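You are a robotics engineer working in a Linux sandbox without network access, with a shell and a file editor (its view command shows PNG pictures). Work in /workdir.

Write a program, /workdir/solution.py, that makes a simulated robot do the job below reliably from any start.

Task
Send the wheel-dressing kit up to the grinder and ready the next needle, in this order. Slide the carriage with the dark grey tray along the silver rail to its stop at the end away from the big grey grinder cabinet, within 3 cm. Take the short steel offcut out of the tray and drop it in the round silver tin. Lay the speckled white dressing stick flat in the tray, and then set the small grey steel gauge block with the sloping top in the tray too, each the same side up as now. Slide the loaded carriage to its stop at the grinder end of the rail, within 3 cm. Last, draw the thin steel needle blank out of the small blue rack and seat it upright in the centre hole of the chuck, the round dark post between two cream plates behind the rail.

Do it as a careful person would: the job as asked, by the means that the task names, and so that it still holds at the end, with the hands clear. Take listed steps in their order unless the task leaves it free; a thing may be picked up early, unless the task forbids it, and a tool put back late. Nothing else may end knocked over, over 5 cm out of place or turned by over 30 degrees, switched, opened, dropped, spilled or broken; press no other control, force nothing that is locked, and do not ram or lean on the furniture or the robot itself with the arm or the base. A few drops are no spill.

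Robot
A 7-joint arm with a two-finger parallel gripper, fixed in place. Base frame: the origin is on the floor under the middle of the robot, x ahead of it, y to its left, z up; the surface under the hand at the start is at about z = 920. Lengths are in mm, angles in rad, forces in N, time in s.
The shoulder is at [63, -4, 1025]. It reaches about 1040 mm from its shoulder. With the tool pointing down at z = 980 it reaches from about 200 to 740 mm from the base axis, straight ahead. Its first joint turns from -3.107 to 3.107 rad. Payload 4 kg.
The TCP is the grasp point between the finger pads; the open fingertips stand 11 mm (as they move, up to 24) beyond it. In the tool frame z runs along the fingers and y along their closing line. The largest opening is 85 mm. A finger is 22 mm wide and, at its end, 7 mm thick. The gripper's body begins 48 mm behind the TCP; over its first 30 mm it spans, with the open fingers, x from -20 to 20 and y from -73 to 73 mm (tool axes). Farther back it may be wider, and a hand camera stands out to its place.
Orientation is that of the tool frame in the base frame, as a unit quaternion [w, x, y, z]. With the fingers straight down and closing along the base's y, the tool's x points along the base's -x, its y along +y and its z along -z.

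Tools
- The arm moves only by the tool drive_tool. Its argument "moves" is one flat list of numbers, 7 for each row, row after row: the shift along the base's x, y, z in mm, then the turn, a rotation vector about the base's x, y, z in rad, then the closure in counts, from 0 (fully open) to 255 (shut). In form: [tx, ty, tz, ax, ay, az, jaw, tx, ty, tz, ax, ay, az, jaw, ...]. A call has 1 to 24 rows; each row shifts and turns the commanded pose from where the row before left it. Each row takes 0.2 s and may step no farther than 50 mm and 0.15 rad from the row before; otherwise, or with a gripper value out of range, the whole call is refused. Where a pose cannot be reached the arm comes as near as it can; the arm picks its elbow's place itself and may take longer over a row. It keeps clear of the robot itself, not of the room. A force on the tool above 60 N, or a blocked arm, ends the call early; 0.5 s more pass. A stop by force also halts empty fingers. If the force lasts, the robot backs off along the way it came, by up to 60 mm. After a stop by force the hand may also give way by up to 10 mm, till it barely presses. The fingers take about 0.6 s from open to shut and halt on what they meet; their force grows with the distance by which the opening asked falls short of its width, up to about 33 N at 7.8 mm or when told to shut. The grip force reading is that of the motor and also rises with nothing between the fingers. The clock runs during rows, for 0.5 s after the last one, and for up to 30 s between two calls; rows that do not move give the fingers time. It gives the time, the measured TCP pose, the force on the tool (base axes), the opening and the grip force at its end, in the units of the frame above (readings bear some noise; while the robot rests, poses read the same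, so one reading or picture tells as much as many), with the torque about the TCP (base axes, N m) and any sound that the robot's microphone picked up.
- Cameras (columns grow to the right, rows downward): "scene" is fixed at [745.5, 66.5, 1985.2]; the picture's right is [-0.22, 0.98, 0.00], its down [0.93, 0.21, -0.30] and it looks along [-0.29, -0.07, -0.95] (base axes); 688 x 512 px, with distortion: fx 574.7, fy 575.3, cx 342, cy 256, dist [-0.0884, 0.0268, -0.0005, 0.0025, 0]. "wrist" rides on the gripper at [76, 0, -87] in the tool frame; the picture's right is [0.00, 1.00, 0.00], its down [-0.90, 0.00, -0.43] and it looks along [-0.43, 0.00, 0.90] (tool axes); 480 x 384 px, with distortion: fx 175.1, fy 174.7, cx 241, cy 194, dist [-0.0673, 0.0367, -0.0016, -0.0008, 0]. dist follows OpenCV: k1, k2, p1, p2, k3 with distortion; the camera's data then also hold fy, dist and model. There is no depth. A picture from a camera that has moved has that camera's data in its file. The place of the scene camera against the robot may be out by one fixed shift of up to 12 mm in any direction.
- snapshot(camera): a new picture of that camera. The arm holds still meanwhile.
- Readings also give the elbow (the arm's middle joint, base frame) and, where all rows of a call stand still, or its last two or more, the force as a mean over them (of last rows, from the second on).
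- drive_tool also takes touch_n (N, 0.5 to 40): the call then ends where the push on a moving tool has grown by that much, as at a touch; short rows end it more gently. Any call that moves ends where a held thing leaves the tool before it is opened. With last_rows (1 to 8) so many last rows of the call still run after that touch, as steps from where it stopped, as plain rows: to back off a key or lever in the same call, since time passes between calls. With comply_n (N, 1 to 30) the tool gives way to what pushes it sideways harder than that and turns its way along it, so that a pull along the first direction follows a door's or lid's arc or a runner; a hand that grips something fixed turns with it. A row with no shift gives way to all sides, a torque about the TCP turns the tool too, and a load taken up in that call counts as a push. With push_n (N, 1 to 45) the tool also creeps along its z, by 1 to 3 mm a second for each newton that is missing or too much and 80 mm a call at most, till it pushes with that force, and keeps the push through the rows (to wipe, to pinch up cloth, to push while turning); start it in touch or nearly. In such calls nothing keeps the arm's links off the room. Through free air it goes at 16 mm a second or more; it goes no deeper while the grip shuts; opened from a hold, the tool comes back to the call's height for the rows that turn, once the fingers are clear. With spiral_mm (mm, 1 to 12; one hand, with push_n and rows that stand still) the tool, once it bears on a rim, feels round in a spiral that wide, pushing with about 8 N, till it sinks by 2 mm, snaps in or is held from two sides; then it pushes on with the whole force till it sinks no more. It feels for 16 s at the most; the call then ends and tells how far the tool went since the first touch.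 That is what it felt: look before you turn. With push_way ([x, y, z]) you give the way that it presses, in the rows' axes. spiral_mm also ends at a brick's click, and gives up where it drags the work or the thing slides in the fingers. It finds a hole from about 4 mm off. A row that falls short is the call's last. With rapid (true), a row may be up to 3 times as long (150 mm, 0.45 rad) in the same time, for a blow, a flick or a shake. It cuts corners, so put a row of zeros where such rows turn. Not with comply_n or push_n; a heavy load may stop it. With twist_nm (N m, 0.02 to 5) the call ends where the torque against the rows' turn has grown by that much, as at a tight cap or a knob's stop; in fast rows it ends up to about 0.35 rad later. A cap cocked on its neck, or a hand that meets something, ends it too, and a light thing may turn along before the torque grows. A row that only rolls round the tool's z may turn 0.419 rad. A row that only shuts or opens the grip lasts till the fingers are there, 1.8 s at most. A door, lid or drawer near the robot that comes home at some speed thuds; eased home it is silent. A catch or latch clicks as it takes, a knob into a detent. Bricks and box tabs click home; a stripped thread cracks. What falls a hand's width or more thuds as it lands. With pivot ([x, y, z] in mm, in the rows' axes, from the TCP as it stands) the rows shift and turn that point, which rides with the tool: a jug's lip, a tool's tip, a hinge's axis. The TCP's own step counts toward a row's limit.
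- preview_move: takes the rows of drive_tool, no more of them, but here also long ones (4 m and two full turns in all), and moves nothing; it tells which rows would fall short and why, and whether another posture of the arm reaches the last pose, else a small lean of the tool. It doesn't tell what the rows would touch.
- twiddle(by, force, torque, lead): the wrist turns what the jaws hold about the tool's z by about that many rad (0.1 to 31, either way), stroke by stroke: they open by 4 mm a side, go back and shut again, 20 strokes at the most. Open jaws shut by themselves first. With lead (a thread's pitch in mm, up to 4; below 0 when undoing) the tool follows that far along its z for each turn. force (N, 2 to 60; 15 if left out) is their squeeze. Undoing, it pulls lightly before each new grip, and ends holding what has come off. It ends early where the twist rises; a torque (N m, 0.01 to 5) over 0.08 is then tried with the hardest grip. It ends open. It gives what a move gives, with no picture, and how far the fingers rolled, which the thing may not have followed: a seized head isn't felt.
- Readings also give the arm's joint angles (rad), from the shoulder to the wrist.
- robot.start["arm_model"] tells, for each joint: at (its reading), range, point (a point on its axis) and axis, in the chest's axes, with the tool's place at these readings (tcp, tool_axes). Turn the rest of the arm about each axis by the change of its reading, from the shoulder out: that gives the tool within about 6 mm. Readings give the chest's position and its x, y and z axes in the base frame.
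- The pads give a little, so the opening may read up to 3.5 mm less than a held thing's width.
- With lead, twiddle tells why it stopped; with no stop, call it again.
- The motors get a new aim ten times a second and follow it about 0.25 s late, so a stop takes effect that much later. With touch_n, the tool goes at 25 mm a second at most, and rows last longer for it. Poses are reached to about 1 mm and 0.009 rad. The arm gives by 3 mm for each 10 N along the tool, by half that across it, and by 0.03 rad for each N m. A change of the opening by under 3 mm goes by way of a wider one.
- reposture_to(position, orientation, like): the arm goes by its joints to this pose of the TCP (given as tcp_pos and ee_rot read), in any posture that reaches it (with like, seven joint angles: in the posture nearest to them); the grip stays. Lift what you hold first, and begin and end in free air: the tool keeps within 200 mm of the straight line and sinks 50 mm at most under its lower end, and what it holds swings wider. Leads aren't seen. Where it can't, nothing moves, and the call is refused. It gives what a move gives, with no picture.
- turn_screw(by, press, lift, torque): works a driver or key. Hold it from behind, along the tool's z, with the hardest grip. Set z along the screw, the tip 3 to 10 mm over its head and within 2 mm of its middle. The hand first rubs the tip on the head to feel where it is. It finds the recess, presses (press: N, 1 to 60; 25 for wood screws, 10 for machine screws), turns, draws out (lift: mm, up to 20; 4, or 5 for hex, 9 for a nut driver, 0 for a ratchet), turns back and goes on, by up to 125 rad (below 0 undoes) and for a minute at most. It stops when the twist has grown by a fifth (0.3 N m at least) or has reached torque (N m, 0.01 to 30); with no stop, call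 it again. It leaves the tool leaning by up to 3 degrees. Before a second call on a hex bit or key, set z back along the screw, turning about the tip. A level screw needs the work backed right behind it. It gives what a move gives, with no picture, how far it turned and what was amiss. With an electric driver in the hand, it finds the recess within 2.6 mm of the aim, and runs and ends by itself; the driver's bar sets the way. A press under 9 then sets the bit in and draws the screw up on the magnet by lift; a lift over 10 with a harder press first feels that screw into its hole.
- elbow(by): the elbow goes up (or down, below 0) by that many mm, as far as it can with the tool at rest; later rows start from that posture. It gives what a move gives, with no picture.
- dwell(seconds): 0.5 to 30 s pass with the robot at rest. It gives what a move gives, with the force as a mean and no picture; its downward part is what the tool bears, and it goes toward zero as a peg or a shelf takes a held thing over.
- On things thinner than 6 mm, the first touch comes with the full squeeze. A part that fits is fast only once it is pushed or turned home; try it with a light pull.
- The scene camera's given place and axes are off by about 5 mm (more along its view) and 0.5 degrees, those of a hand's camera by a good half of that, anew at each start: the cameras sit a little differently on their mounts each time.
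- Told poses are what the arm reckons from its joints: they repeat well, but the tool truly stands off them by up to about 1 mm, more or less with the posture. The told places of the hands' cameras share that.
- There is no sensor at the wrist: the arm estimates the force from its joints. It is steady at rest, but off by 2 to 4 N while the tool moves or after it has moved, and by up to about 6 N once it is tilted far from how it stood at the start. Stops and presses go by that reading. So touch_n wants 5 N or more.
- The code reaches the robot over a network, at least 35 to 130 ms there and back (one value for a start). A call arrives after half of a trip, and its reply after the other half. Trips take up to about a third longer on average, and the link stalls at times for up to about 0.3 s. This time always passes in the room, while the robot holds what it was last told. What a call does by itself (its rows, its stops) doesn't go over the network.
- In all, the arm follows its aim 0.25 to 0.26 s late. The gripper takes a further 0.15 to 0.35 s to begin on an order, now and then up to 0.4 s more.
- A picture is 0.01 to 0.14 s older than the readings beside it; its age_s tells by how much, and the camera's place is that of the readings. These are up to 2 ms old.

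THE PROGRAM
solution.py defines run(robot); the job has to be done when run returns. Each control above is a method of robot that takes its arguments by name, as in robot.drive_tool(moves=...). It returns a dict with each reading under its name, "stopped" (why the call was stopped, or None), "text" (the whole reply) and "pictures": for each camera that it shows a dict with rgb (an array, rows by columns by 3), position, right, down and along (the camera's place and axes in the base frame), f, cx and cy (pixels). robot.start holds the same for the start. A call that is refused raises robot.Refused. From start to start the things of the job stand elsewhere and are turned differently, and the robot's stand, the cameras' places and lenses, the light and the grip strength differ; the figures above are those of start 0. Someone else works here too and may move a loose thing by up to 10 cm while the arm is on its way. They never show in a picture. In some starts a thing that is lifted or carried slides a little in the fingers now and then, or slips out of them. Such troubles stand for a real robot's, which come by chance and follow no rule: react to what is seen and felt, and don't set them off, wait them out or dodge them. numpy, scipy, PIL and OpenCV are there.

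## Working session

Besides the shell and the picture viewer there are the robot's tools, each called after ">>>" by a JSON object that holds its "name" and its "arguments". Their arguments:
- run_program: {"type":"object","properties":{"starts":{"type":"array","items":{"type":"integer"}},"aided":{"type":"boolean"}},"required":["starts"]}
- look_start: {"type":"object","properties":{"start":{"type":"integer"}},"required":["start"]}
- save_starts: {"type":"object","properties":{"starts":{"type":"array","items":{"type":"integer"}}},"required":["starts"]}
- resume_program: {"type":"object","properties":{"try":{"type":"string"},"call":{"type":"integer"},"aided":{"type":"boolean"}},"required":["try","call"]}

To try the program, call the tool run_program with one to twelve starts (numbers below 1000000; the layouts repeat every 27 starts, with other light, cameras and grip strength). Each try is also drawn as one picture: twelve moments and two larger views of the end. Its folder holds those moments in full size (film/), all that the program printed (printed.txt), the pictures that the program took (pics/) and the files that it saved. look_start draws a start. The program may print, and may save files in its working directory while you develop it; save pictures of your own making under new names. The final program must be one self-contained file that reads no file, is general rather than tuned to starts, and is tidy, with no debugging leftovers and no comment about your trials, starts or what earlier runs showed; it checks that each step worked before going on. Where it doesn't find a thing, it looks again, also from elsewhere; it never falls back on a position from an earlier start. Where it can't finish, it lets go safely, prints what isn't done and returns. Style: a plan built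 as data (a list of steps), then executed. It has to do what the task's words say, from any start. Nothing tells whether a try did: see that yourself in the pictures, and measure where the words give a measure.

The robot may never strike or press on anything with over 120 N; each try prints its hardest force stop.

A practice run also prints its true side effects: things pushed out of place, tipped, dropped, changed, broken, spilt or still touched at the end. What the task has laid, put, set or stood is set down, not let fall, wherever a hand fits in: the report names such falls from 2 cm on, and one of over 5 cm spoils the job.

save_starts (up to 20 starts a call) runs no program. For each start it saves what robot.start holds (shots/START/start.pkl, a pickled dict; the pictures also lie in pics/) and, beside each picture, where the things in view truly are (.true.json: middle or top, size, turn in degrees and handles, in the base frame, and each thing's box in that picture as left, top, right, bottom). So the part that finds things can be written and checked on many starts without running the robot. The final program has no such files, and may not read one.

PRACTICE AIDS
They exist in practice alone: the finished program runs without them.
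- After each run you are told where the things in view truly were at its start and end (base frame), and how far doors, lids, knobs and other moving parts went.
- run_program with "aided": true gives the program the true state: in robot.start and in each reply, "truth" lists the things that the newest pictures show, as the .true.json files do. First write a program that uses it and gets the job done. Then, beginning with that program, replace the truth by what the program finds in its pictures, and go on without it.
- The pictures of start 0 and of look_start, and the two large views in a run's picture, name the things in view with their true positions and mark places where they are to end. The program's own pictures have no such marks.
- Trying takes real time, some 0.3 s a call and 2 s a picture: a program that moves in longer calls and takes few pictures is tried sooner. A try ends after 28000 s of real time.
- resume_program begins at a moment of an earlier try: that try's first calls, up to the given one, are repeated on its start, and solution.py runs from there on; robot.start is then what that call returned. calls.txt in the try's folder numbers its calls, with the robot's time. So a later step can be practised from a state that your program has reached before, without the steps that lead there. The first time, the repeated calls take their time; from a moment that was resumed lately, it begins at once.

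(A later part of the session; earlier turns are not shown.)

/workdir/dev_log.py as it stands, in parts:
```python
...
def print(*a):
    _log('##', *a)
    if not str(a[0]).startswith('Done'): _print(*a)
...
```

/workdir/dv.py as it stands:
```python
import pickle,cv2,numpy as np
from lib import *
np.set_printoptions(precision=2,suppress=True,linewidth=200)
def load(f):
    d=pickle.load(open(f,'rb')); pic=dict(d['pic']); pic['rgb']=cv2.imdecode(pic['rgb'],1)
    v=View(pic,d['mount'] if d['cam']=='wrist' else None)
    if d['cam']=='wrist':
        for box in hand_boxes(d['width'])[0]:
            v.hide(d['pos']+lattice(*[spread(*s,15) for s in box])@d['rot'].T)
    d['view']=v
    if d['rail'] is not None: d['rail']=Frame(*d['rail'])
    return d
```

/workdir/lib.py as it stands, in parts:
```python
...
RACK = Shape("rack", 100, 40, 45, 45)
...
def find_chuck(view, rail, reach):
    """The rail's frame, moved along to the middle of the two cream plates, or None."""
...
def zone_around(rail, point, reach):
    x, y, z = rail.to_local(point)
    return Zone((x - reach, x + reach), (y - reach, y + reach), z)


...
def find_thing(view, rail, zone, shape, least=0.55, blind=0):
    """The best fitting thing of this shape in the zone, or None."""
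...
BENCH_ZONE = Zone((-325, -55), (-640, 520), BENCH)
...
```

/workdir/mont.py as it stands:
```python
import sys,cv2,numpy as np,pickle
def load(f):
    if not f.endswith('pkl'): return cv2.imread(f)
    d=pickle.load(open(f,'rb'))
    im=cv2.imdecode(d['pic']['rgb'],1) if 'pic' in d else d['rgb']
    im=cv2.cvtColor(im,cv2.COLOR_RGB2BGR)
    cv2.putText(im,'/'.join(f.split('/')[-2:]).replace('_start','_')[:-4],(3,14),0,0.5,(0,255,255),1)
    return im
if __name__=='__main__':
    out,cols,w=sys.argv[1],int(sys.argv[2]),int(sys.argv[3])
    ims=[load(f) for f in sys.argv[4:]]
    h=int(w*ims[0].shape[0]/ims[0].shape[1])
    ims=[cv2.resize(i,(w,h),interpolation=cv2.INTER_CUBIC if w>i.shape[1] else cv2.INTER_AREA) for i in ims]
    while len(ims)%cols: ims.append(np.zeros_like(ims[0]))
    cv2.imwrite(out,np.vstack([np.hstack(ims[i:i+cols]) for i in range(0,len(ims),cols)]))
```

>>> {"name": "run_program", "arguments": {"starts": [0,1,2,3,4,5], "aided": true}}

```text
start 0: the program ran to its end; ended at 320 s after 152 calls; force stops 0; side effects: none; picture: runs/012_start0/film.png
truly, at the start (base frame, mm): shuttle carriage middle [633.0, -150.0, 978.0], slid to 250.0 (shut 0.0, open 600.0); steel offcut middle [630.0, -170.0, 986.0], turned 0.0 degrees; scrap tin middle [359.0, -264.0, 945.0], turned -109.0 degrees; white dressing stick middle [429.0, 349.0, 932.0], turned -175.0 degrees; shuttle tray top [631.0, -150.0, 984.0], turned -90.0 degrees; angle gauge block middle [420.0, 100.0, 932.0], turned -128.0 degrees; needle blank middle [416.0, 6.0, 986.0], turned -90.0 degrees; index chuck bore top [735.0, 117.0, 1000.0], turned -90.0 degrees; blue needle rack middle [450.0, 8.0, 942.0], turned 0.0 degrees; white index wheel middle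 [704.0, 318.0, 975.0], turned to 0.0 degrees (shut 0.0, open 240.0); index chuck middle [735.0, 117.0, 1006.0], turned to 0.0 degrees (shut 0.0, open 240.0); banded card pack middle [452.0, 595.0, 957.0], turned -90.0 degrees; card holder middle [450.0, 595.0, 950.0], turned -90.0 degrees
truly, at the end (base frame, mm): shuttle carriage middle [633.0, 200.0, 978.0], slid to 600.0 (shut 0.0, open 600.0); steel offcut middle [359.0, -262.0, 927.0], turned -131.0 degrees; scrap tin middle [359.0, -264.0, 945.0], turned -109.0 degrees; white dressing stick middle [622.0, 219.0, 996.0], turned -90.0 degrees; shuttle tray top [631.0, 200.0, 984.0], turned -90.0 degrees; angle gauge block middle [420.0, 100.0, 932.0], turned -128.0 degrees; needle blank middle [416.0, 6.0, 986.0], turned -90.0 degrees; index chuck bore top [735.0, 117.0, 1000.0], turned -90.0 degrees; index chuck middle [735.0, 117.0, 1006.0], turned to 0.0 degrees (shut 0.0, open 240.0); white index wheel middle [704.0, 318.0, 975.0], turned to 0.0 degrees (shut 0.0, open 240.0); blue needle rack middle [450.0, 8.0, 942.0], turned 0.0 degrees; needle pallet middle [761.0, -71.0, 1114.0], turned -91.0 degrees; needle pallet middle [760.0, -73.0, 1094.0], turned -90.0 degrees; needle pallet middle [760.0, -72.0, 1135.0], turned -90.0 degrees; needle pallet middle [761.0, -72.0, 1073.0], turned -90.0 degrees; needle pallet middle [760.0, -71.0, 1053.0], turned -91.0 degrees
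truly, parts that move: shuttle carriage slides from 0 (shut) to 600 (open) mm: 250 at the start, 250 to 600 on the way, 600 at the end; white index wheel turns from 0 (shut) to 240 (open) degrees: 0 at the start, 0 to 0 on the way, 0 at the end; index chuck turns from 0 (shut) to 240 (open) degrees: 0 at the start, 0 to 0 on the way, 0 at the end; speed switch turns from 0 (shut) to 90 (open) degrees: 0 at the start, 0 to 0 on the way, 0 at the end; start button slides from 0 (shut) to 4 (open) mm: -0 at the start, -0 to -0 on the way, -0 at the end; mode switch turns from 0 (shut) to 90 (open) degrees: 0 at the start, 0 to 0 on the way, 0 at the end; stop button slides from 0 (shut) to 4 (open) mm: -0 at the start, -0 to -0 on the way, -0 at the end; coolant switch turns from 0 (shut) to 90 (open) degrees: 0 at the start, 0 to 0 on the way, 0 at the end
drop the offcut in the tin: the offcut is nowhere to be seen
lay the dressing stick in the tray: the check failed
lay the dressing stick in the tray: the check failed
lay the dressing stick in the tray: the check failed
Not done: lay the dressing stick in the tray; set the gauge block in the tray; slide the carriage to its stop at the grinder; seat the needle in the chuck; take the hand away

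start 1: the program ran to its end; ended at 275 s after 127 calls; force stops 0; side effects: none; picture: runs/012_start1/film.png
truly, at the start (base frame, mm): shuttle carriage middle [533.0, -150.0, 978.0], slid to 250.0 (shut 0.0, open 600.0); steel offcut middle [530.0, -170.0, 986.0], turned 0.0 degrees; scrap tin middle [324.0, -78.0, 945.0], turned 114.0 degrees; white dressing stick middle [293.0, 183.0, 932.0], turned 98.0 degrees; shuttle tray top [531.0, -150.0, 984.0], turned -90.0 degrees; angle gauge block middle [457.0, 426.0, 932.0], turned 3.0 degrees; needle blank middle [349.0, 48.0, 986.0], turned -90.0 degrees; index chuck bore top [635.0, 117.0, 1000.0], turned -90.0 degrees; needle pallet middle [661.0, -72.0, 1196.0], turned -90.0 degrees; needle pallet middle [660.0, -71.0, 1176.0], turned -91.0 degrees; needle pallet middle [661.0, -73.0, 1155.0], turned -90.0 degrees; needle pallet middle [660.0, -72.0, 1135.0], turned -90.0 degrees; needle pallet middle [661.0, -71.0, 1114.0], turned -91.0 degrees; blue needle rack middle [383.0, 50.0, 942.0], turned 0.0 degrees; needle pallet middle [660.0, -73.0, 1094.0], turned -90.0 degrees; needle pallet middle [661.0, -72.0, 1073.0], turned -90.0 degrees
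truly, at the end (base frame, mm): shuttle carriage middle [533.0, -400.0, 978.0], slid to -0.0 (shut 0.0, open 600.0); steel offcut middle [324.0, -78.0, 927.0], turned -106.0 degrees; scrap tin middle [324.0, -78.0, 945.0], turned 114.0 degrees; white dressing stick middle [517.0, -410.0, 996.0], turned 90.0 degrees; shuttle tray top [531.0, -400.0, 984.0], turned -90.0 degrees; angle gauge block middle [559.0, -460.0, 996.0], turned 0.0 degrees; index chuck bore top [635.0, 117.0, 1000.0], turned -90.0 degrees; blue needle rack middle [384.0, 50.0, 942.0], turned 0.0 degrees; index chuck middle [635.0, 117.0, 1006.0], turned to 0.0 degrees (shut 0.0, open 240.0); needle pallet middle [660.0, -71.0, 1176.0], turned -91.0 degrees; needle pallet middle [660.0, -72.0, 1135.0], turned -90.0 degrees; needle pallet middle [661.0, -73.0, 1155.0], turned -90.0 degrees; white index wheel middle [604.0, 318.0, 975.0], turned to 0.0 degrees (shut 0.0, open 240.0); needle pallet middle [661.0, -72.0, 1196.0], turned -90.0 degrees; needle pallet middle [661.0, -71.0, 1114.0], turned -91.0 degrees; needle pallet middle [660.0, -73.0, 1094.0], turned -90.0 degrees
truly, parts that move: shuttle carriage slides from 0 (shut) to 600 (open) mm: 250 at the start, -0 to 600 on the way, -0 at the end; white index wheel turns from 0 (shut) to 240 (open) degrees: 0 at the start, 0 to 0 on the way, 0 at the end; index chuck turns from 0 (shut) to 240 (open) degrees: 0 at the start, 0 to 0 on the way, 0 at the end; speed switch turns from 0 (shut) to 90 (open) degrees: 0 at the start, 0 to 0 on the way, 0 at the end; start button slides from 0 (shut) to 4 (open) mm: -0 at the start, -0 to -0 on the way, -0 at the end; mode switch turns from 0 (shut) to 90 (open) degrees: 0 at the start, 0 to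 0 on the way, 0 at the end; stop button slides from 0 (shut) to 4 (open) mm: -0 at the start, -0 to -0 on the way, -0 at the end; coolant switch turns from 0 (shut) to 90 (open) degrees: 0 at the start, 0 to 0 on the way, 0 at the end

start 2: the program ran to its end; ended at 176 s after 71 calls; force stops 0; side effects: none; picture: runs/012_start2/film.png
truly, at the start (base frame, mm): shuttle carriage middle [583.0, -100.0, 978.0], slid to 250.0 (shut 0.0, open 600.0); steel offcut middle [580.0, -120.0, 986.0], turned 0.0 degrees; scrap tin middle [451.0, -137.0, 945.0], turned 16.0 degrees; white dressing stick middle [444.0, 212.0, 932.0], turned -108.0 degrees; shuttle tray top [581.0, -100.0, 984.0], turned -90.0 degrees; angle gauge block middle [428.0, 393.0, 932.0], turned -85.0 degrees; needle blank middle [366.0, 62.0, 986.0], turned -90.0 degrees; index chuck bore top [685.0, 167.0, 1000.0], turned -90.0 degrees; blue needle rack middle [400.0, 64.0, 942.0], turned 0.0 degrees; needle pallet middle [710.0, -21.0, 1176.0], turned -91.0 degrees; needle pallet middle [711.0, -22.0, 1196.0], turned -90.0 degrees; needle pallet middle [711.0, -23.0, 1155.0], turned -90.0 degrees; needle pallet middle [710.0, -22.0, 1135.0], turned -90.0 degrees; needle pallet middle [711.0, -21.0, 1114.0], turned -91.0 degrees; needle pallet middle [710.0, -23.0, 1094.0], turned -90.0 degrees; needle pallet middle [711.0, -22.0, 1073.0], turned -90.0 degrees
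truly, at the end (base frame, mm): shuttle carriage middle [583.0, 250.0, 978.0], slid to 600.0 (shut 0.0, open 600.0); steel offcut middle [461.0, 154.0, 923.0], turned -7.0 degrees; scrap tin middle [451.0, -137.0, 945.0], turned 16.0 degrees; white dressing stick middle [444.0, 212.0, 932.0], turned -108.0 degrees; shuttle tray top [581.0, 250.0, 984.0], turned -90.0 degrees; angle gauge block middle [428.0, 393.0, 932.0], turned -85.0 degrees; index chuck bore top [685.0, 167.0, 1000.0], turned -90.0 degrees; blue needle rack middle [400.0, 64.0, 942.0], turned 0.0 degrees; index chuck middle [685.0, 167.0, 1006.0], turned to 0.0 degrees (shut 0.0, open 240.0); white index wheel middle [654.0, 368.0, 975.0], turned to 0.0 degrees (shut 0.0, open 240.0); needle pallet middle [711.0, -21.0, 992.0], turned -91.0 degrees; needle pallet middle [710.0, -23.0, 971.0], turned -90.0 degrees; needle pallet middle [710.0, -22.0, 1012.0], turned -90.0 degrees; needle pallet middle [711.0, -22.0, 951.0], turned -90.0 degrees; needle pallet middle [710.0, -21.0, 930.0], turned -91.0 degrees; needle pallet middle [710.0, -21.0, 1053.0], turned -91.0 degrees
truly, parts that move: shuttle carriage slides from 0 (shut) to 600 (open) mm: 250 at the start, 250 to 600 on the way, 600 at the end; white index wheel turns from 0 (shut) to 240 (open) degrees: 0 at the start, 0 to 0 on the way, 0 at the end; index chuck turns from 0 (shut) to 240 (open) degrees: 0 at the start, 0 to 0 on the way, 0 at the end; speed switch turns from 0 (shut) to 90 (open) degrees: 0 at the start, 0 to 0 on the way, 0 at the end; start button slides from 0 (shut) to 4 (open) mm: -0 at the start, -0 to -0 on the way, -0 at the end; mode switch turns from 0 (shut) to 90 (open) degrees: 0 at the start, 0 to 0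 on the way, 0 at the end
drop the offcut in the tin: the offcut is nowhere to be seen
drop the offcut in the tin: the offcut slipped out of the fingers
drop the offcut in the tin: the fingers did not come down beside the offcut
Not done: drop the offcut in the tin; lay the dressing stick in the tray; set the gauge block in the tray; slide the carriage to its stop at the grinder; seat the needle in the chuck; take the hand away

start 3: the program ran to its end; ended at 286 s after 133 calls; force stops 0; side effects: none; picture: runs/012_start3/film.png
truly, at the start (base frame, mm): shuttle carriage middle [583.0, -100.0, 978.0], slid to 250.0 (shut 0.0, open 600.0); steel offcut middle [580.0, -120.0, 986.0], turned 0.0 degrees; scrap tin middle [320.0, -244.0, 945.0], turned 57.0 degrees; white dressing stick middle [372.0, 202.0, 932.0], turned 155.0 degrees; shuttle tray top [581.0, -100.0, 984.0], turned -90.0 degrees; angle gauge block middle [356.0, 412.0, 932.0], turned -156.0 degrees; needle blank middle [366.0, 59.0, 986.0], turned -90.0 degrees; index chuck bore top [685.0, 167.0, 1000.0], turned -90.0 degrees; blue needle rack middle [400.0, 61.0, 942.0], turned 0.0 degrees; needle pallet middle [710.0, -21.0, 1176.0], turned -91.0 degrees; needle pallet middle [711.0, -22.0, 1196.0], turned -90.0 degrees; needle pallet middle [711.0, -23.0, 1155.0], turned -90.0 degrees; needle pallet middle [710.0, -22.0, 1135.0], turned -90.0 degrees; needle pallet middle [711.0, -21.0, 1114.0], turned -91.0 degrees; needle pallet middle [710.0, -23.0, 1094.0], turned -90.0 degrees; needle pallet middle [711.0, -22.0, 1073.0], turned -90.0 degrees
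truly, at the end (base frame, mm): shuttle carriage middle [583.0, -350.0, 978.0], slid to -0.0 (shut 0.0, open 600.0); steel offcut middle [322.0, -247.0, 927.0], turned -134.0 degrees; scrap tin middle [320.0, -244.0, 945.0], turned 57.0 degrees; white dressing stick middle [571.0, -331.0, 996.0], turned -90.0 degrees; shuttle tray top [581.0, -350.0, 984.0], turned -90.0 degrees; angle gauge block middle [601.0, -432.0, 996.0], turned 89.0 degrees; index chuck bore top [685.0, 167.0, 1000.0], turned -90.0 degrees; blue needle rack middle [401.0, 61.0, 942.0], turned 0.0 degrees; index chuck middle [685.0, 167.0, 1006.0], turned to 0.0 degrees (shut 0.0, open 240.0); needle pallet middle [710.0, -21.0, 1176.0], turned -91.0 degrees; needle pallet middle [710.0, -22.0, 1135.0], turned -90.0 degrees; needle pallet middle [711.0, -23.0, 1155.0], turned -90.0 degrees; needle pallet middle [711.0, -22.0, 1196.0], turned -90.0 degrees; needle pallet middle [711.0, -21.0, 1114.0], turned -91.0 degrees; needle pallet middle [710.0, -23.0, 1094.0], turned -90.0 degrees; needle pallet middle [711.0, -22.0, 1073.0], turned -90.0 degrees
truly, parts that move: shuttle carriage slides from 0 (shut) to 600 (open) mm: 250 at the start, -0 to 600 on the way, -0 at the end; white index wheel turns from 0 (shut) to 240 (open) degrees: 0 at the start, 0 to 0 on the way, 0 at the end; index chuck turns from 0 (shut) to 240 (open) degrees: 0 at the start, 0 to 0 on the way, 0 at the end; speed switch turns from 0 (shut) to 90 (open) degrees: 0 at the start, 0 to 0 on the way, 0 at the end; start button slides from 0 (shut) to 4 (open) mm: -0 at the start, -0 to -0 on the way, -0 at the end; mode switch turns from 0 (shut) to 90 (open) degrees: 0 at the start, 0 to 0 on the way, 0 at the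 end; coolant switch turns from 0 (shut) to 90 (open) degrees: 0 at the start, 0 to 0 on the way, 0 at the end; lamp switch turns from 0 (shut) to 90 (open) degrees: 90 at the start, 90 to 90 on the way, 90 at the end

start 4: the program ran to its end; ended at 204 s after 100 calls; force stops 0; side effects: dresser was dropped, not set down; white dressing stick was let fall 7 cm into its place; picture: runs/012_start4/film.png
truly, at the start (base frame, mm): shuttle carriage middle [583.0, -100.0, 978.0], slid to 250.0 (shut 0.0, open 600.0); steel offcut middle [580.0, -120.0, 986.0], turned 0.0 degrees; scrap tin middle [426.0, -40.0, 945.0], turned 10.0 degrees; white dressing stick middle [307.0, 295.0, 932.0], turned -92.0 degrees; shuttle tray top [581.0, -100.0, 984.0], turned -90.0 degrees; angle gauge block middle [477.0, 345.0, 932.0], turned -85.0 degrees; needle blank middle [366.0, 52.0, 986.0], turned -90.0 degrees; index chuck bore top [685.0, 167.0, 1000.0], turned -90.0 degrees; blue needle rack middle [400.0, 54.0, 942.0], turned 0.0 degrees; needle pallet middle [710.0, -21.0, 1176.0], turned -91.0 degrees; needle pallet middle [711.0, -22.0, 1196.0], turned -90.0 degrees; needle pallet middle [711.0, -21.0, 1114.0], turned -91.0 degrees; needle pallet middle [710.0, -23.0, 1094.0], turned -90.0 degrees; needle pallet middle [711.0, -22.0, 1073.0], turned -90.0 degrees; needle pallet middle [710.0, -21.0, 1053.0], turned -91.0 degrees; needle pallet middle [711.0, -23.0, 1033.0], turned -90.0 degrees
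truly, at the end (base frame, mm): shuttle carriage middle [583.0, 250.0, 978.0], slid to 600.0 (shut 0.0, open 600.0); steel offcut middle [427.0, -39.0, 927.0], turned -120.0 degrees; scrap tin middle [426.0, -40.0, 945.0], turned 10.0 degrees; white dressing stick middle [580.0, 268.0, 996.0], turned -93.0 degrees; shuttle tray top [581.0, 250.0, 984.0], turned -90.0 degrees; angle gauge block middle [477.0, 345.0, 932.0], turned -85.0 degrees; needle blank middle [366.0, 52.0, 986.0], turned -90.0 degrees; index chuck bore top [685.0, 167.0, 1000.0], turned -90.0 degrees; white index wheel middle [654.0, 368.0, 975.0], turned to 0.0 degrees (shut 0.0, open 240.0); index chuck middle [685.0, 167.0, 1006.0], turned to 0.0 degrees (shut 0.0, open 240.0); blue needle rack middle [400.0, 54.0, 942.0], turned 0.0 degrees; needle pallet middle [711.0, -21.0, 1114.0], turned -91.0 degrees; needle pallet middle [710.0, -23.0, 1094.0], turned -90.0 degrees; needle pallet middle [710.0, -22.0, 1135.0], turned -90.0 degrees; needle pallet middle [711.0, -22.0, 1073.0], turned -90.0 degrees; needle pallet middle [710.0, -21.0, 1053.0], turned -91.0 degrees
truly, parts that move: shuttle carriage slides from 0 (shut) to 600 (open) mm: 250 at the start, 250 to 600 on the way, 600 at the end; white index wheel turns from 0 (shut) to 240 (open) degrees: 0 at the start, 0 to 0 on the way, 0 at the end; index chuck turns from 0 (shut) to 240 (open) degrees: 0 at the start, 0 to 0 on the way, 0 at the end; speed switch turns from 0 (shut) to 90 (open) degrees: 0 at the start, 0 to 0 on the way, 0 at the end; start button slides from 0 (shut) to 4 (open) mm: -0 at the start, -0 to -0 on the way, -0 at the end; mode switch turns from 0 (shut) to 90 (open) degrees: 0 at the start, 0 to 0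 on the way, 0 at the end
lay the dressing stick in the tray: the check failed
lay the dressing stick in the tray: the check failed
lay the dressing stick in the tray: the dressing stick slipped out of the fingers
Not done: lay the dressing stick in the tray; set the gauge block in the tray; slide the carriage to its stop at the grinder; seat the needle in the chuck; take the hand away

start 5: the program ran to its end; ended at 272 s after 133 calls; force stops 0; side effects: none; picture: runs/012_start5/film.png
truly, at the start (base frame, mm): shuttle carriage middle [583.0, -100.0, 978.0], slid to 250.0 (shut 0.0, open 600.0); steel offcut middle [580.0, -120.0, 986.0], turned 0.0 degrees; scrap tin middle [400.0, -89.0, 945.0], turned -78.0 degrees; white dressing stick middle [496.0, 375.0, 932.0], turned 99.0 degrees; shuttle tray top [581.0, -100.0, 984.0], turned -90.0 degrees; angle gauge block middle [363.0, 308.0, 932.0], turned -178.0 degrees; needle blank middle [406.0, 98.0, 986.0], turned -90.0 degrees; index chuck bore top [685.0, 167.0, 1000.0], turned -90.0 degrees; blue needle rack middle [440.0, 100.0, 942.0], turned 0.0 degrees; index chuck middle [685.0, 167.0, 1006.0], turned to 0.0 degrees (shut 0.0, open 240.0); white index wheel middle [654.0, 368.0, 975.0], turned to 0.0 degrees (shut 0.0, open 240.0)
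truly, at the end (base frame, mm): shuttle carriage middle [583.0, -350.0, 978.0], slid to -0.0 (shut 0.0, open 600.0); steel offcut middle [404.0, -90.0, 927.0], turned -104.0 degrees; scrap tin middle [400.0, -89.0, 945.0], turned -78.0 degrees; white dressing stick middle [571.0, -332.0, 996.0], turned 90.0 degrees; shuttle tray top [581.0, -350.0, 984.0], turned -90.0 degrees; angle gauge block middle [601.0, -432.0, 996.0], turned 90.0 degrees; needle blank middle [687.0, 168.0, 1059.0], turned -92.0 degrees; index chuck bore top [685.0, 167.0, 1000.0], turned -90.0 degrees; blue needle rack middle [441.0, 100.0, 942.0], turned 0.0 degrees; index chuck middle [685.0, 167.0, 1006.0], turned to 0.0 degrees (shut 0.0, open 240.0); needle pallet middle [710.0, -21.0, 1176.0], turned -91.0 degrees; needle pallet middle [710.0, -22.0, 1135.0], turned -90.0 degrees; needle pallet middle [711.0, -23.0, 1155.0], turned -90.0 degrees; needle pallet middle [711.0, -22.0, 1196.0], turned -90.0 degrees; needle pallet middle [711.0, -21.0, 1114.0], turned -91.0 degrees; needle pallet middle [710.0, -23.0, 1094.0], turned -90.0 degrees
truly, parts that move: shuttle carriage slides from 0 (shut) to 600 (open) mm: 250 at the start, -0 to 600 on the way, -0 at the end; index chuck turns from 0 (shut) to 240 (open) degrees: 0 at the start, 0 to 0 on the way, 0 at the end; white index wheel turns from 0 (shut) to 240 (open) degrees: 0 at the start, 0 to 0 on the way, 0 at the end; speed switch turns from 0 (shut) to 90 (open) degrees: 0 at the start, 0 to 0 on the way, 0 at the end; start button slides from 0 (shut) to 4 (open) mm: -0 at the start, -0 to -0 on the way, -0 at the end; mode switch turns from 0 (shut) to 90 (open) degrees: 0 at the start, 0 to 0 on the way, 0 at the end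; stop button slides from 0 (shut) to 4 (open) mm: -0 at the start, -0 to -0 on the way, -0 at the end; coolant switch turns from 0 (shut) to 90 (open) degrees: 0 at the start, 0 to 0 on the way, 0 at the end
```

```bash
cd /workdir && cat > lg.sh <<'E'
#!/bin/bash
# lg.sh run from to : log lines between two call numbers
awk -v a=$2 -v b=$3 '{ if ($1 ~ /^[0-9]+$/) n=$1; if (n>=a && n<=b) print }' runs/$1/log.txt | sed -E "s/ +/ /g; s/q3 -?[0-9.]+//; s/: the force on the tool.*by as much ?a?//; s/'touch_n': //; s/array//g; s/np.float64//g" | cut -c1-200
E
chmod +x lg.sh; grep -n "##" runs/012_start[024]/log.txt | cut -c1-120 | head -30; ./lg.sh 012_start0 22 34; echo; ./lg.sh 012_start2 44 71
```

```text
runs/012_start0/log.txt:18:## Done: look over the bench
runs/012_start0/log.txt:33:## Done: slide the carriage to its stop away from the grinder
runs/012_start0/log.txt:81:## drop the offcut in the tin: the offcut is nowhere to be seen
runs/012_start0/log.txt:152:## Done: drop the offcut in the tin
runs/012_start0/log.txt:182:## lay the dressing stick in the tray: the check failed
runs/012_start0/log.txt:216:## lay the dressing stick in the tray: the check failed
runs/012_start0/log.txt:249:## lay the dressing stick in the tray: the check failed
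runs/012_start0/log.txt:250:## Not done: lay the dressing stick in the tray; set the gauge block in the tray; slide the 
runs/012_start2/log.txt:18:## Done: look over the bench
runs/012_start2/log.txt:32:## Done: slide the carriage to its stop away from the grinder
runs/012_start2/log.txt:63:## drop the offcut in the tin: the offcut is nowhere to be seen
runs/012_start2/log.txt:90:## drop the offcut in the tin: the offcut slipped out of the fingers
runs/012_start2/log.txt:111:## drop the offcut in the tin: the fingers did not come down beside the offcut
runs/012_start2/log.txt:113:## Not done: drop the offcut in the tin; lay the dressing stick in the tray; set the gauge b
runs/012_start4/log.txt:18:## Done: look over the bench
runs/012_start4/log.txt:33:## Done: slide the carriage to its stop away from the grinder
runs/012_start4/log.txt:68:## Done: drop the offcut in the tin
runs/012_start4/log.txt:94:## lay the dressing stick in the tray: the check failed
runs/012_start4/log.txt:124:## lay the dressing stick in the tray: the check failed
runs/012_start4/log.txt:141:## lay the dressing stick in the tray: the dressing stick slipped out of the fingers
runs/012_start4/log.txt:143:## Not done: lay the dressing stick in the tray; set the gauge block in the tray; slide the 
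22 snap wrist
 find_tray 78.5 tip None
## Done: slide the carriage to its stop away from the grinder
23 drive 4 [ 35. 69.8 -56.4] 255 t 52.3 p [631.7, 113.9, 1049.2] F [-0.3, -0.2, 0.3] w 0.0  
24 snap wrist
 saw rack [450.4 9. 920. ] 1 0.79 err [0.4 1. ]
 saw gauge block [421.3 99.7 920. ] 134 0.61 err [ 1.3 -0.3]
25 drive 3 [-40. 24.9 -0.2] 255 t 55.7 p [590.8, 138.5, 1048.8] F [2.1, -1.3, 0.5] w 0.0  
26 snap wrist
 saw rack [449.5 10. 920. ] 2 0.91 err [-0.5 2. ]
 saw gauge block [421.2 99.7 920. ] 135 0.78 err [ 1.2 -0.3]
27 drive 4 [ 69.1 -59.3 0.2] 255 t 60.1 p [660.3, 79.1, 1047.7] F [-0.6, -1.3, -1.2] w 0.0  
28 snap wrist
 saw rack [450.8 9. 920. ] 1 0.8 err [0.8 1. ]
29 drive 3 [-29.3 34.7 1.3] 255 t 63.5 p [630.5, 113.6, 1050.4] F [0.2, -1.8, -0.6] w 0.0  
30 snap wrist
 saw rack [450.5 10.2 920. ] 1 0.79 err [0.5 2.2]
 saw gauge block [421.4 99.8 920. ] 130 0.59 err [ 1.4 -0.2]
31 snap scene
 saw rack [448.5 7.6 920. ] 179 0.78 err [-1.5 -0.4]
 saw tin [ 355.1 -267.4 920. ] 180 0.77 err [-3.9 -3.4]
 saw dressing stick [428.9 352.3 920. ] 6 0.81 err [-0.1 3.3]
32 drive 16 [-120.6 -454. 114.6] 255 t 78.3 p [510.7, -339.7, 1164.3] F [0.6, -0.7, -0.4] w 0.0  
33 snap wrist
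 saw tin [ 359.2 -263.4 920. ] 180 0.77 err [0.2 0.6]
34 drive 10 [ -0.2 339.3 0.7] 255 t 83.5 p [511.0, 0.2, 1165.2] F [0.0, -0.8, -0.3] w 0.0  

44 snap wrist
 saw dressing stick [445.2 213. 920. ] 72 0.81 err [1.2 1. ]
45 drive 7 [ 78.4 -59.4 56.2] 223 t 109.3 p [602.7, 129.7, 1105.3] F [0.5, 0.1, 1.4] w 10.8  
46 drive 3 [ 0.1 0.3 -56.3] 223 t 110.5 p [602.9, 131.4, 1049.0] F [0.3, -0.4, 2.4] w 10.8  
47 snap wrist
 saw rack [402.2 66.4 920. ] 1 0.81 err [2.2 2.4]
 saw dressing stick [446. 212.3 920. ] 72 0.8 err [2. 0.3]
 saw offcut [581.2 230.2 984. ] 89 0.6 err [1.2 0.2]
 grasp [ 581.19 230.21 1010.28] z [ 0. 0. -1.] y [ 1. -0.01 0. ] 15 [ 0. 0. 26.28] gap 10.9
48 drive 3 [0. 0. 0.] 208 t 114.4 p [602.9, 131.3, 1049.4] F [-0.2, -0.3, 2.4] w 16.1  
49 drive 7 [-21.7 98.9 55.6] 208 t 116.4 p [581.1, 229.9, 1105.0] F [-1.0, 0.5, 0.1] w 16.1  
50 drive 3 [ 0.1 0.3 -49.7] 208 t 117.6 p [580.7, 230.4, 1055.2] F [0.3, -0.2, 0.1] w 16.1  
51 snap wrist
 saw offcut [579.4 228.8 984. ] 89 0.71 err [-0.6 -1.2]
52 drive 8 [ 0. 0. -38.9] 208 {8.0} t 120.0 p [581.2, 230.6, 1015.4] F [-0.2, -0.4, 1.9] w 16.1  
53 drive 14 [ 0. 0. -14.] 208 {6} t 123.4 p [581.6, 230.5, 1007.4] F [-1.3, 0.3, 2.6] w 16.1  stopped in row 14
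54 drive 1 [0. 0. 0.8] 208 t 124.2 p [581.7, 230.5, 1008.4] F [-0.2, 0.7, 1.7] w 16.1  
55 drive 4 [0. 0. 0.] 255 t 126.0 p [581.6, 230.4, 1008.4] F [-0.2, 0.9, 2.3] w 4.9  
56 drive 4 [ 0. 0. 45.] 255 t 127.4 p [580.6, 229.7, 1053.2] F [0.5, -0.6, 1.2] w 4.9  
57 drive 24 [-190.4 -426.2 51.8] 255 t 131.9 p [442.8, -79.8, 1104.8] F [-1.3, 0.7, -0.1] w 0.0  stopped in row 20: the held thing left the tool; the command heard: thud, thud, thud
## drop the offcut in the tin: the offcut slipped out of the fingers
58 drive 3 [0. 0. 0.] 223 t 133.5 p [443.4, -79.1, 1104.6] F [-1.5, 0.6, -0.5] w 10.8  
59 drive 9 [146.8 243. 0.4] 223 t 136.0 p [590.9, 164.3, 1104.1] F [0.0, 0.5, 1.8] w 10.8  
60 drive 3 [ -0.7 -0.4 -55.1] 223 t 137.2 p [590.5, 163.8, 1049.5] F [-1.0, 0.6, 0.9] w 10.8  
61 snap wrist
 saw rack [400. 67.2 920. ] 180 0.78 err [0. 3.2]
 saw dressing stick [445.3 212.7 920. ] 72 0.82 err [1.3 0.7]
 saw offcut [459.3 153.6 920. ] 83 0.77 err [-1.7 -0.4]
62 drive 9 [-167.5 -71. 55.5] 223 t 141.9 p [422.4, 93.1, 1105.1] F [0.1, 0.6, 2.5] w 10.8  
63 drive 3 [ 0.6 -0.3 -56.1] 223 t 143.1 p [422.5, 92.6, 1048.6] F [0.9, 0.5, 0.7] w 10.8  
64 snap wrist
 saw rack [399.6 65.5 920. ] 1 0.83 err [-0.4 1.5]
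 saw offcut [459.8 154. 920. ] 81 0.71 err [-1.2 0. ]
 grasp [460.94 153.82 944.72] z [ 0. 0. -1.] y [-0.16 -0.99 0. ] 58 [-0. -1.2 24.72] gap 4.1
65 drive 3 [0. 0. 0.] 81 t 163.6 p [422.6, 92.6, 1048.8] F [0.5, 0.2, 0.5] w 58.4  
66 drive 18 [38.3 61.2 56.2] 81 t 168.0 p [461.0, 153.9, 1105.0] F [-1.3, 0.1, 0.7] w 58.4  
67 drive 4 [ -0.1 -0.1 -115.3] 81 t 169.4 p [460.2, 154.3, 990.2] F [-0.3, 1.1, 1.5] w 58.4  
68 snap wrist
 saw offcut [460.5 152.6 920. ] 83 0.63 err [-0.5 -1.4]
69 drive 8 [ 0. 0. -39.5] 81 {8.0} t 171.7 p [461.4, 154.5, 951.3] F [0.2, 0.3, 1.3] w 58.4  
70 drive 14 [ 0. 0. -14.] 81 {6} t 175.1 p [461.5, 154.4, 938.5] F [2.4, -0.4, 3.8] w 58.4  
## drop the offcut in the tin: the fingers did not come down beside the offcut
71 drive 2 [ 0. 0. 45.] 81 t 176.1 p [460.4, 154.0, 982.1] F [-0.5, -0.9, 0.6] w 58.4  
## Not done: drop the offcut in the tin; lay the dressing stick in the tray; set the gauge block in the tray; slide the carriage to its stop at the grinder; seat the needle in the chuck; take the hand
cpu 61.727550404000006 wall 214.0948247909546 rail (([687.31, 182.16, 0. ]), -0.001696490311851779) 67.5 [-0.04 2.46 -3.24 -0. 0. -0. ]
```

```bash
cd /workdir; ./lg.sh 012_start2 3 43 | grep -v "saw rack" | cut -c1-150; echo; ./lg.sh 012_start4 88 100
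```

```text
3 snap wrist
4 snap scene
5 drive 13 [ 82.8 439.1 -25.5] 0 t 11.4 p [462.3, 409.5, 1164.4] F [-2.2, 0.9, 0.5] w 85.0  
6 snap wrist
7 drive 10 [ -3.9 -351.6 0.6] 0 t 14.3 p [459.1, 57.1, 1166.1] F [0.6, 1.1, 2.0] w 85.0  
8 snap wrist
9 drive 10 [ 5.3 -339.1 -1.1] 0 t 17.0 p [464.1, -283.1, 1165.3] F [-0.1, 0.3, 1.0] w 85.0  
10 snap wrist
 find_tray -290.0 tip None
 find_tray -292.0 tip None
 find_tray -276.5 tip None
 saw dressing stick [443.4 214.7 920. ] 72 0.81 err [-0.6 2.7]
 saw gauge block [428.4 392. 920. ] 3 0.82 err [ 0.4 -1. ]
 saw tin [ 449.2 -133.5 920. ] 180 0.79 err [-1.8 3.5]
## Done: look over the bench
11 drive 4 [ 80.5 19. -60.3] 0 t 23.6 p [544.9, -263.4, 1104.4] F [-1.2, 0.1, 2.5] w 85.0  
12 snap wrist
 find_tray -287.0 tip None
13 drive 4 [0. 0. 0.] 255 t 26.2 p [544.7, -263.3, 1104.6] F [-1.6, 0.1, 2.1] w 0.0  
14 drive 3 [ 4.9 15.7 -75.9] 255 t 27.4 p [550.0, -248.0, 1027.9] F [-2.6, -1.7, 1.6] w 0.0  
15 drive 5 [ 0. 0. -24.2] 255 {8.0} t 29.0 p [550.0, -247.4, 1004.4] F [-1.2, -0.4, 0.4] w 0.0  
16 drive 9 [ 0.6 371.8 0. ] 255 {22} t 44.5 p [550.0, 119.4, 1004.9] F [-3.8, -7.8, 1.3] w 0.0  
17 drive 23 [ 0.1 45. 0. ] 255 {18} t 46.9 p [550.3, 120.8, 1005.2] F [-2.7, -2.7, 0.2] w 0.0  stopped in row 9
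18 drive 1 [ -0. -12. 0.] 255 t 47.7 p [550.4, 109.6, 1005.4] F [-1.9, -0.1, 0.5] w 0.0  
19 drive 2 [ 0. 0. 45.] 255 t 48.7 p [550.4, 108.9, 1049.2] F [-0.2, 1.7, 1.4] w 0.0  
20 drive 3 [ -5.2 -15.6 55.8] 255 t 49.9 p [545.3, 94.0, 1105.6] F [-1.3, 1.0, 1.1] w 0.0  
21 snap wrist
 find_tray 67.5 tip None
## Done: slide the carriage to its stop away from the grinder
22 drive 4 [ 44.9 69.9 -56.6] 255 t 51.6 p [590.7, 164.1, 1048.3] F [0.2, 0.1, 2.1] w 0.0  
23 snap wrist
 saw dressing stick [445.7 212.8 920. ] 72 0.81 err [1.7 0.8]
24 drive 3 [-39. 25.5 0.7] 255 t 55.2 p [550.9, 189.2, 1049.8] F [0.3, 0.3, 1.4] w 0.0  
25 snap wrist
 saw dressing stick [444.7 213.3 920. ] 72 0.82 err [0.7 1.3]
26 drive 7 [ 67.6 -60.6 55.2] 255 t 60.2 p [618.9, 128.3, 1104.2] F [-2.2, 1.1, 1.5] w 0.0  
27 drive 3 [ -0.4 0.3 -55.2] 255 t 61.4 p [618.1, 129.1, 1049.8] F [1.5, -0.6, 1.3] w 0.0  
28 snap wrist
29 drive 6 [-27.9 34.8 55.2] 255 t 65.4 p [590.7, 163.9, 1104.7] F [0.3, 0.2, 0.6] w 0.0  
30 drive 3 [ -0.5 -0. -55.7] 255 t 66.6 p [590.0, 163.5, 1048.2] F [-0.7, 0.4, 3.0] w 0.0  
31 snap wrist
 saw dressing stick [445.3 214. 920. ] 72 0.82 err [1.3 2. ]
32 snap scene
 saw tin [ 453.7 -130.6 920. ] 180 0.85 err [2.7 6.4]
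 saw gauge block [424.6 404.9 920. ] 8 0.84 err [-3.4 11.9]
 saw card pack [395.1 659. 920. ] 90 0.72 err [-6.9 14. ]
33 drive 16 [-130.4 -443. 116.8] 255 t 81.2 p [459.8, -279.6, 1165.5] F [-1.1, 1.5, 0.8] w 0.0  
34 snap wrist
35 drive 10 [ 0.4 340.1 -0.5] 255 t 86.6 p [459.3, 61.6, 1164.5] F [-0.6, 0.9, 0.7] w 0.0  
36 snap wrist
37 drive 10 [ 12.1 349.5 0.5] 255 t 93.3 p [471.0, 410.1, 1165.5] F [0.5, 0.5, 1.5] w 0.0  
38 snap wrist
 saw gauge block [428. 391.9 920. ] 3 0.83 err [-0. -1.1]
## drop the offcut in the tin: the offcut is nowhere to be seen
39 drive 3 [0. 0. 0.] 223 t 98.2 p [471.1, 410.1, 1165.5] F [0.2, 1.1, 1.6] w 10.8  
40 drive 8 [ 82.4 -241.2 -60.5] 223 t 100.5 p [553.5, 168.9, 1105.6] F [-0.6, 0.0, 2.6] w 10.8  
41 drive 3 [ -0. 0. -56.6] 223 t 101.7 p [554.1, 168.7, 1048.7] F [-1.4, 0.2, 1.8] w 10.8  
42 snap wrist
 saw dressing stick [445.8 212.8 920. ] 72 0.81 err [1.8 0.8]
43 drive 3 [-29.5 21. 0.3] 223 t 104.8 p [524.4, 189.4, 1048.8] F [-0.6, 0.2, 1.5] w 10.8  

88 snap wrist
 saw rack [404.4 57.1 920. ] 180 0.92 err [4.4 3.1]
 saw dressing stick [572.3 269.1 984. ] 90 0.8 err [0.3 0.1]
## lay the dressing stick in the tray: the check failed
89 drive 3 [ 38.1 -27.3 0.5] 148 t 181.8 p [582.2, 183.0, 1104.7] F [-0.5, -0.6, 0.8] w 36.5  
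90 snap wrist
 saw rack [401.8 56. 920. ] 180 0.79 err [1.8 2. ]
91 drive 3 [-38.4 26.6 0.3] 148 t 186.5 p [543.0, 209.2, 1105.5] F [-0.6, -0.1, 0.5] w 36.5  
92 snap wrist
 saw rack [402.9 55.5 920. ] 177 0.91 err [2.9 1.5]
 saw dressing stick [572. 269.1 984. ] 90 0.8 err [-0. 0.1]
 grasp [ 571.99 269.15 1010.09] z [ 0. 0. -1.] y [1. 0. 0.] 43 [ 0. 0. 26.09] gap 11.1
93 drive 3 [0. 0. 0.] 127 t 192.0 p [543.3, 209.0, 1105.3] F [-1.0, -0.4, 0.5] w 43.2  
94 drive 4 [ 28.7 60.1 -50.2] 127 t 193.4 p [572.1, 269.6, 1054.9] F [-1.4, 0.1, 2.1] w 43.2  
95 snap wrist
 saw dressing stick [572.2 269.7 984. ] 90 0.81 err [0.2 0.7]
96 drive 9 [ 0. 0. -44.8] 127 {8.0} t 196.2 p [572.3, 270.0, 1010.1] F [-1.4, 0.2, 1.7] w 43.2  
97 drive 4 [0. 0. 0.] 255 t 198.1 p [572.2, 269.7, 1010.0] F [-1.0, 0.7, 1.8] w 24.7  
98 drive 4 [ 0. 0. 45.] 255 t 199.5 p [572.4, 269.1, 1054.5] F [-0.9, 0.1, -0.8] w 24.7  
99 drive 6 [-0. -0.1 50.5] 255 t 202.4 p [572.0, 270.0, 1105.3] F [0.3, 0.1, 1.1] w 0.0  stopped in row 6: the held thing left the tool; the commande
## lay the dressing stick in the tray: the dressing stick slipped out of the fingers
100 drive 3 [0. 0. 0.] 223 t 204.0 p [572.0, 270.0, 1105.3] F [0.1, 0.1, 1.1] w 10.8  
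## Not done: lay the dressing stick in the tray; set the gauge block in the tray; slide the carriage to its stop at the grinder; seat the needle in the chuck; take the hand away
cpu 47.012645643 wall 222.94417810440063 rail (([688.14, 170.75, 0. ]), -0.0025528203535804877) 78.0 [ 0.14 1.01 -3.34 -0. 0.01 0. ]
```

```bash
cd /workdir && python3 mont.py v/m.png 3 480 runs/012_start0/v024.pkl runs/012_start0/v026.pkl runs/012_start2/v008.pkl runs/012_start2/v061.pkl runs/012_start2/v068.pkl $(ls runs/012_start0/v*.pkl | tail -1)
```

```text
(no output)
```

View /workdir/v/m.png

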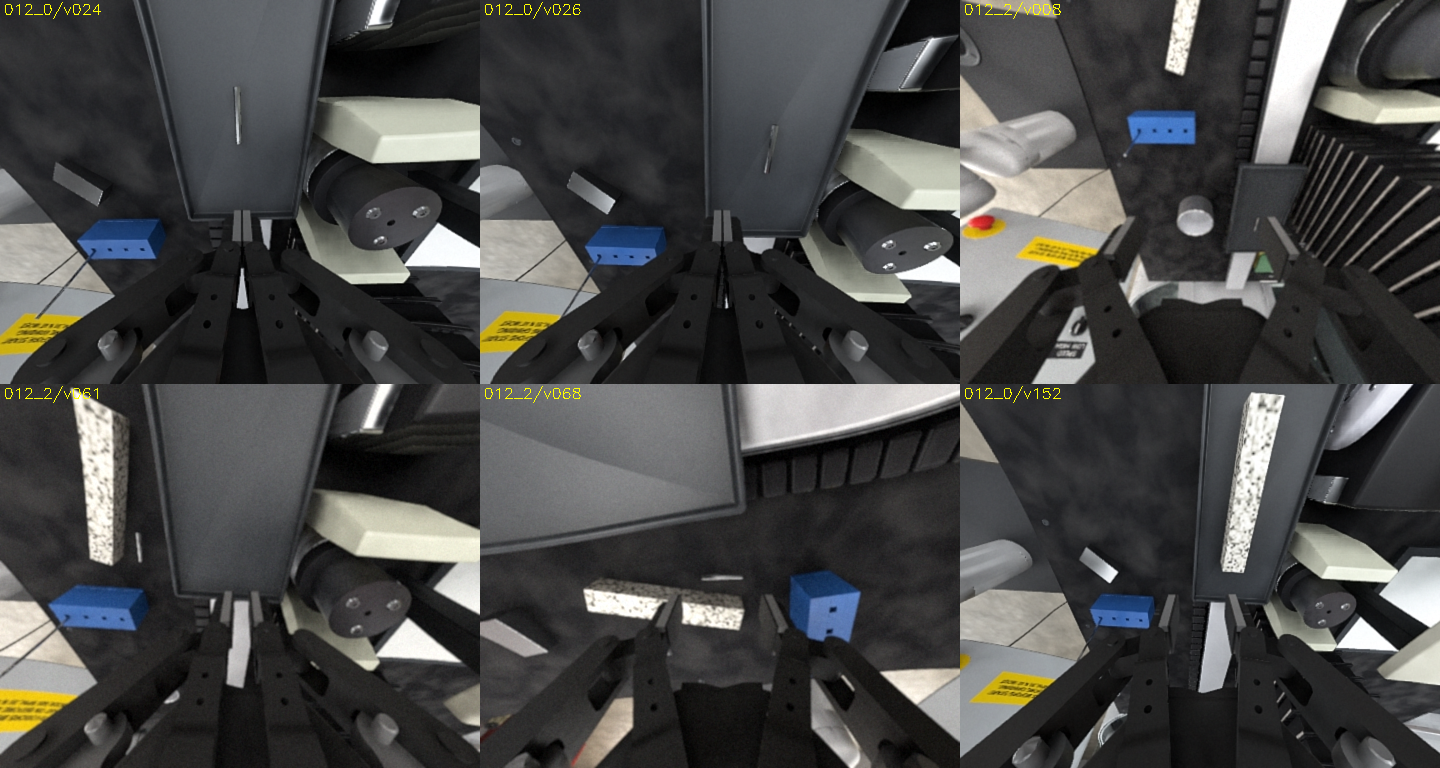

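```bash
cd /workdir && for s in 1 3 5; do grep -E "find_tip|find_bore|find_upright|blank|cpu" runs/012_start$s/log.txt | sed -E "s/ +/ /g; s/array//g; s/np.float64//g" | cut -c1-170; echo; done; ./lg.sh 012_start5 118 133 | grep drive | cut -c1-140; python3 - <<'E'
from dv import *
d=load('runs/012_start2/v008.pkl'); v=d['view']; rail=load('runs/012_start2/v012.pkl')['rail']
t=find_thing(v,rail,BENCH_ZONE,RACK,0); print(t.origin,t.yaw,t.score, v.rgb[125,200],v.rgb[160,200])
t=find_thing(v,rail,zone_around(rail,[400,64,920],20),RACK,0); print(t.origin,t.yaw,t.score)
print(d['rail'].origin, rail.origin, find_chuck(v,rail,45))
E
```

```text
 find_upright (([347.69, 48.9 , 965. ]), ([348.51, 48.08, 965. ]), ([ 0.04, -0.04, 1. ]), np.float32(0.47424018)) tip None
112 snap wrist (' blank', [450.0, 167.0, 1119.0], -90.0, 1)
 find_tip [ 450.4 166.31 1058.35] tip [34.79 0.23 68.09]
114 snap wrist (' blank', [638.0, 122.0, 1120.0], -90.0, 0)
 find_bore [ 634.5 116.56 1039. ] tip [34.86 -0.3 68.06]
123 snap wrist (' blank', [634.0, 117.0, 1059.0], -90.0, 0)
 find_upright (([ 634.5 , 116.56, 1039. ]), ([ 635.32, 116.32, 1039. ]), ([ 0.04, -0.01, 1. ]), np.float32(0.6696256)) tip [34.86 -0.3 68.06]
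cpu 36.794347396999996 wall 262.56661319732666 rail (([638.62, 122.96, 0. ]), -0.0003857343666027423) -524.5 [-0.19 -0.4 2.38 0. 0. 0.01]

 find_upright (([364.58, 61.07, 965. ]), ([365.51, 59.79, 965. ]), ([ 0.05, -0.07, 1. ]), np.float32(0.41672838)) tip None
112 snap wrist (' blank', [498.0, 198.0, 1119.0], -87.0, 1)
 find_tip [ 498.87 197.95 1058.88] tip [34.73 -0.5 68.44]
114 snap wrist (' blank', [687.0, 156.0, 1120.0], -87.0, 1)
 find_bore [ 684.86 165.29 1039. ] tip [34.92 -0.12 68.34]
129 snap wrist (' blank', [684.0, 167.0, 1059.0], -87.0, 1)
 find_upright (([ 684.86, 165.29, 1039. ]), ([ 686.15, 165.06, 1039. ]), ([ 0.07, -0.01, 1. ]), np.float32(0.6408317)) tip [34.92 -0.12 68.34]
cpu 35.834530199 wall 276.1491687297821 rail (([687.65, 156.61, 0. ]), -0.003963543558027416) -509.5 [ 2.71 -2.18 1.03 0. -0. -0.01]

 find_upright (([403.28, 100.38, 965. ]), ([404.21, 99.44, 965. ]), ([ 0.05, -0.05, 1. ]), np.float32(0.44151485)) tip None
118 snap wrist (' blank', [496.0, 204.0, 1119.0], -92.0, 1)
 find_tip [ 495.8 204.62 1059.4 ] tip [34.63 -0.05 67.72]
120 snap wrist (' blank', [688.0, 163.0, 1119.0], -92.0, 0)
 find_bore [ 684.6 167.87 1039. ] tip [33.72 0.12 68.23]
129 snap wrist (' blank', [685.0, 167.0, 1059.0], -92.0, 0)
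 find_upright (([ 684.6 , 167.87, 1039. ]), ([ 685.89, 167.99, 1039. ]), ([0.07, 0.01, 1. ]), np.float32(0.28822193)) tip [33.72 0.12 68.23]
cpu 39.729199164 wall 269.9978611469269 rail (([686.84, 165.19, 0. ]), 0.00194961471331747) -515.0 [-1.33 0.42 2.14 -0. 0. 0. ]

119 drive 11 [191.7 -39.5 0.2] 255 t 251.2 p [685.2, 165.2, 1134.7] F [0.1, 0.8, 2.7] w 3.1  
121 drive 4 [ -3.5 3.3 -11.7] 255 t 252.7 p [681.1, 168.4, 1123.5] F [0.1, 1.4, 3.2] w 3.1  
122 drive 1 [ 0.8 0.1 -0.4] 255 t 253.4 p [682.2, 168.6, 1123.0] F [0.1, 1.6, 2.8] w 3.1  
123 drive 1 [-0.3 -0.1 0.1] 255 t 254.2 p [682.2, 168.6, 1123.1] F [0.1, 1.6, 2.6] w 3.1  
124 drive 1 [-0.3 -0.1 -0. ] 255 t 254.9 p [681.1, 168.6, 1123.6] F [0.1, 1.9, 2.0] w 3.1  
125 drive 1 [ 0.6 -0.1 -0.6] 255 t 255.7 p [682.3, 168.7, 1122.0] F [0.1, 1.9, 1.0] w 3.1  
126 drive 16 [ 0. 0. -16.] 255 {6} t 259.4 p [681.7, 169.0, 1105.5] F [0.9, 1.8, 1.9] w 3.1  
127 drive 20 [ 0. 0. -40.] 255 {7} t 264.1 p [682.2, 168.3, 1074.8] F [1.1, 1.5, 1.5] w 3.1  stopped in row 20
128 drive 6 [ 0. 0. -6.] 255 {7} t 266.1 p [682.0, 168.4, 1074.9] F [1.5, 2.0, 1.7] w 3.1  stopped in row 6
130 drive 3 [0. 0. 0.] 180 t 267.8 p [682.1, 168.4, 1074.9] F [1.4, 1.9, 0.9] w 25.0  
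131 drive 6 [-39.4 7.9 74.9] 180 t 269.5 p [642.3, 176.9, 1150.0] F [0.1, 2.3, 0.9] w 25.0  
133 drive 8 [-252.8 -12.3 10. ] 180 t 271.8 p [389.1, 163.8, 1159.9] F [0.2, 1.5, 1.1] w 25.0  
[399.61  65.35 920.  ] -0.001696490311851779 0.8409400242098589 [ 69. 122. 201.] [41. 39. 39.]
[399.7  65.6 920. ] -0.001696490311851779 0.8408813538050581
[585.91 182.25   0.  ] [590.01 182.32   0.  ] None
```

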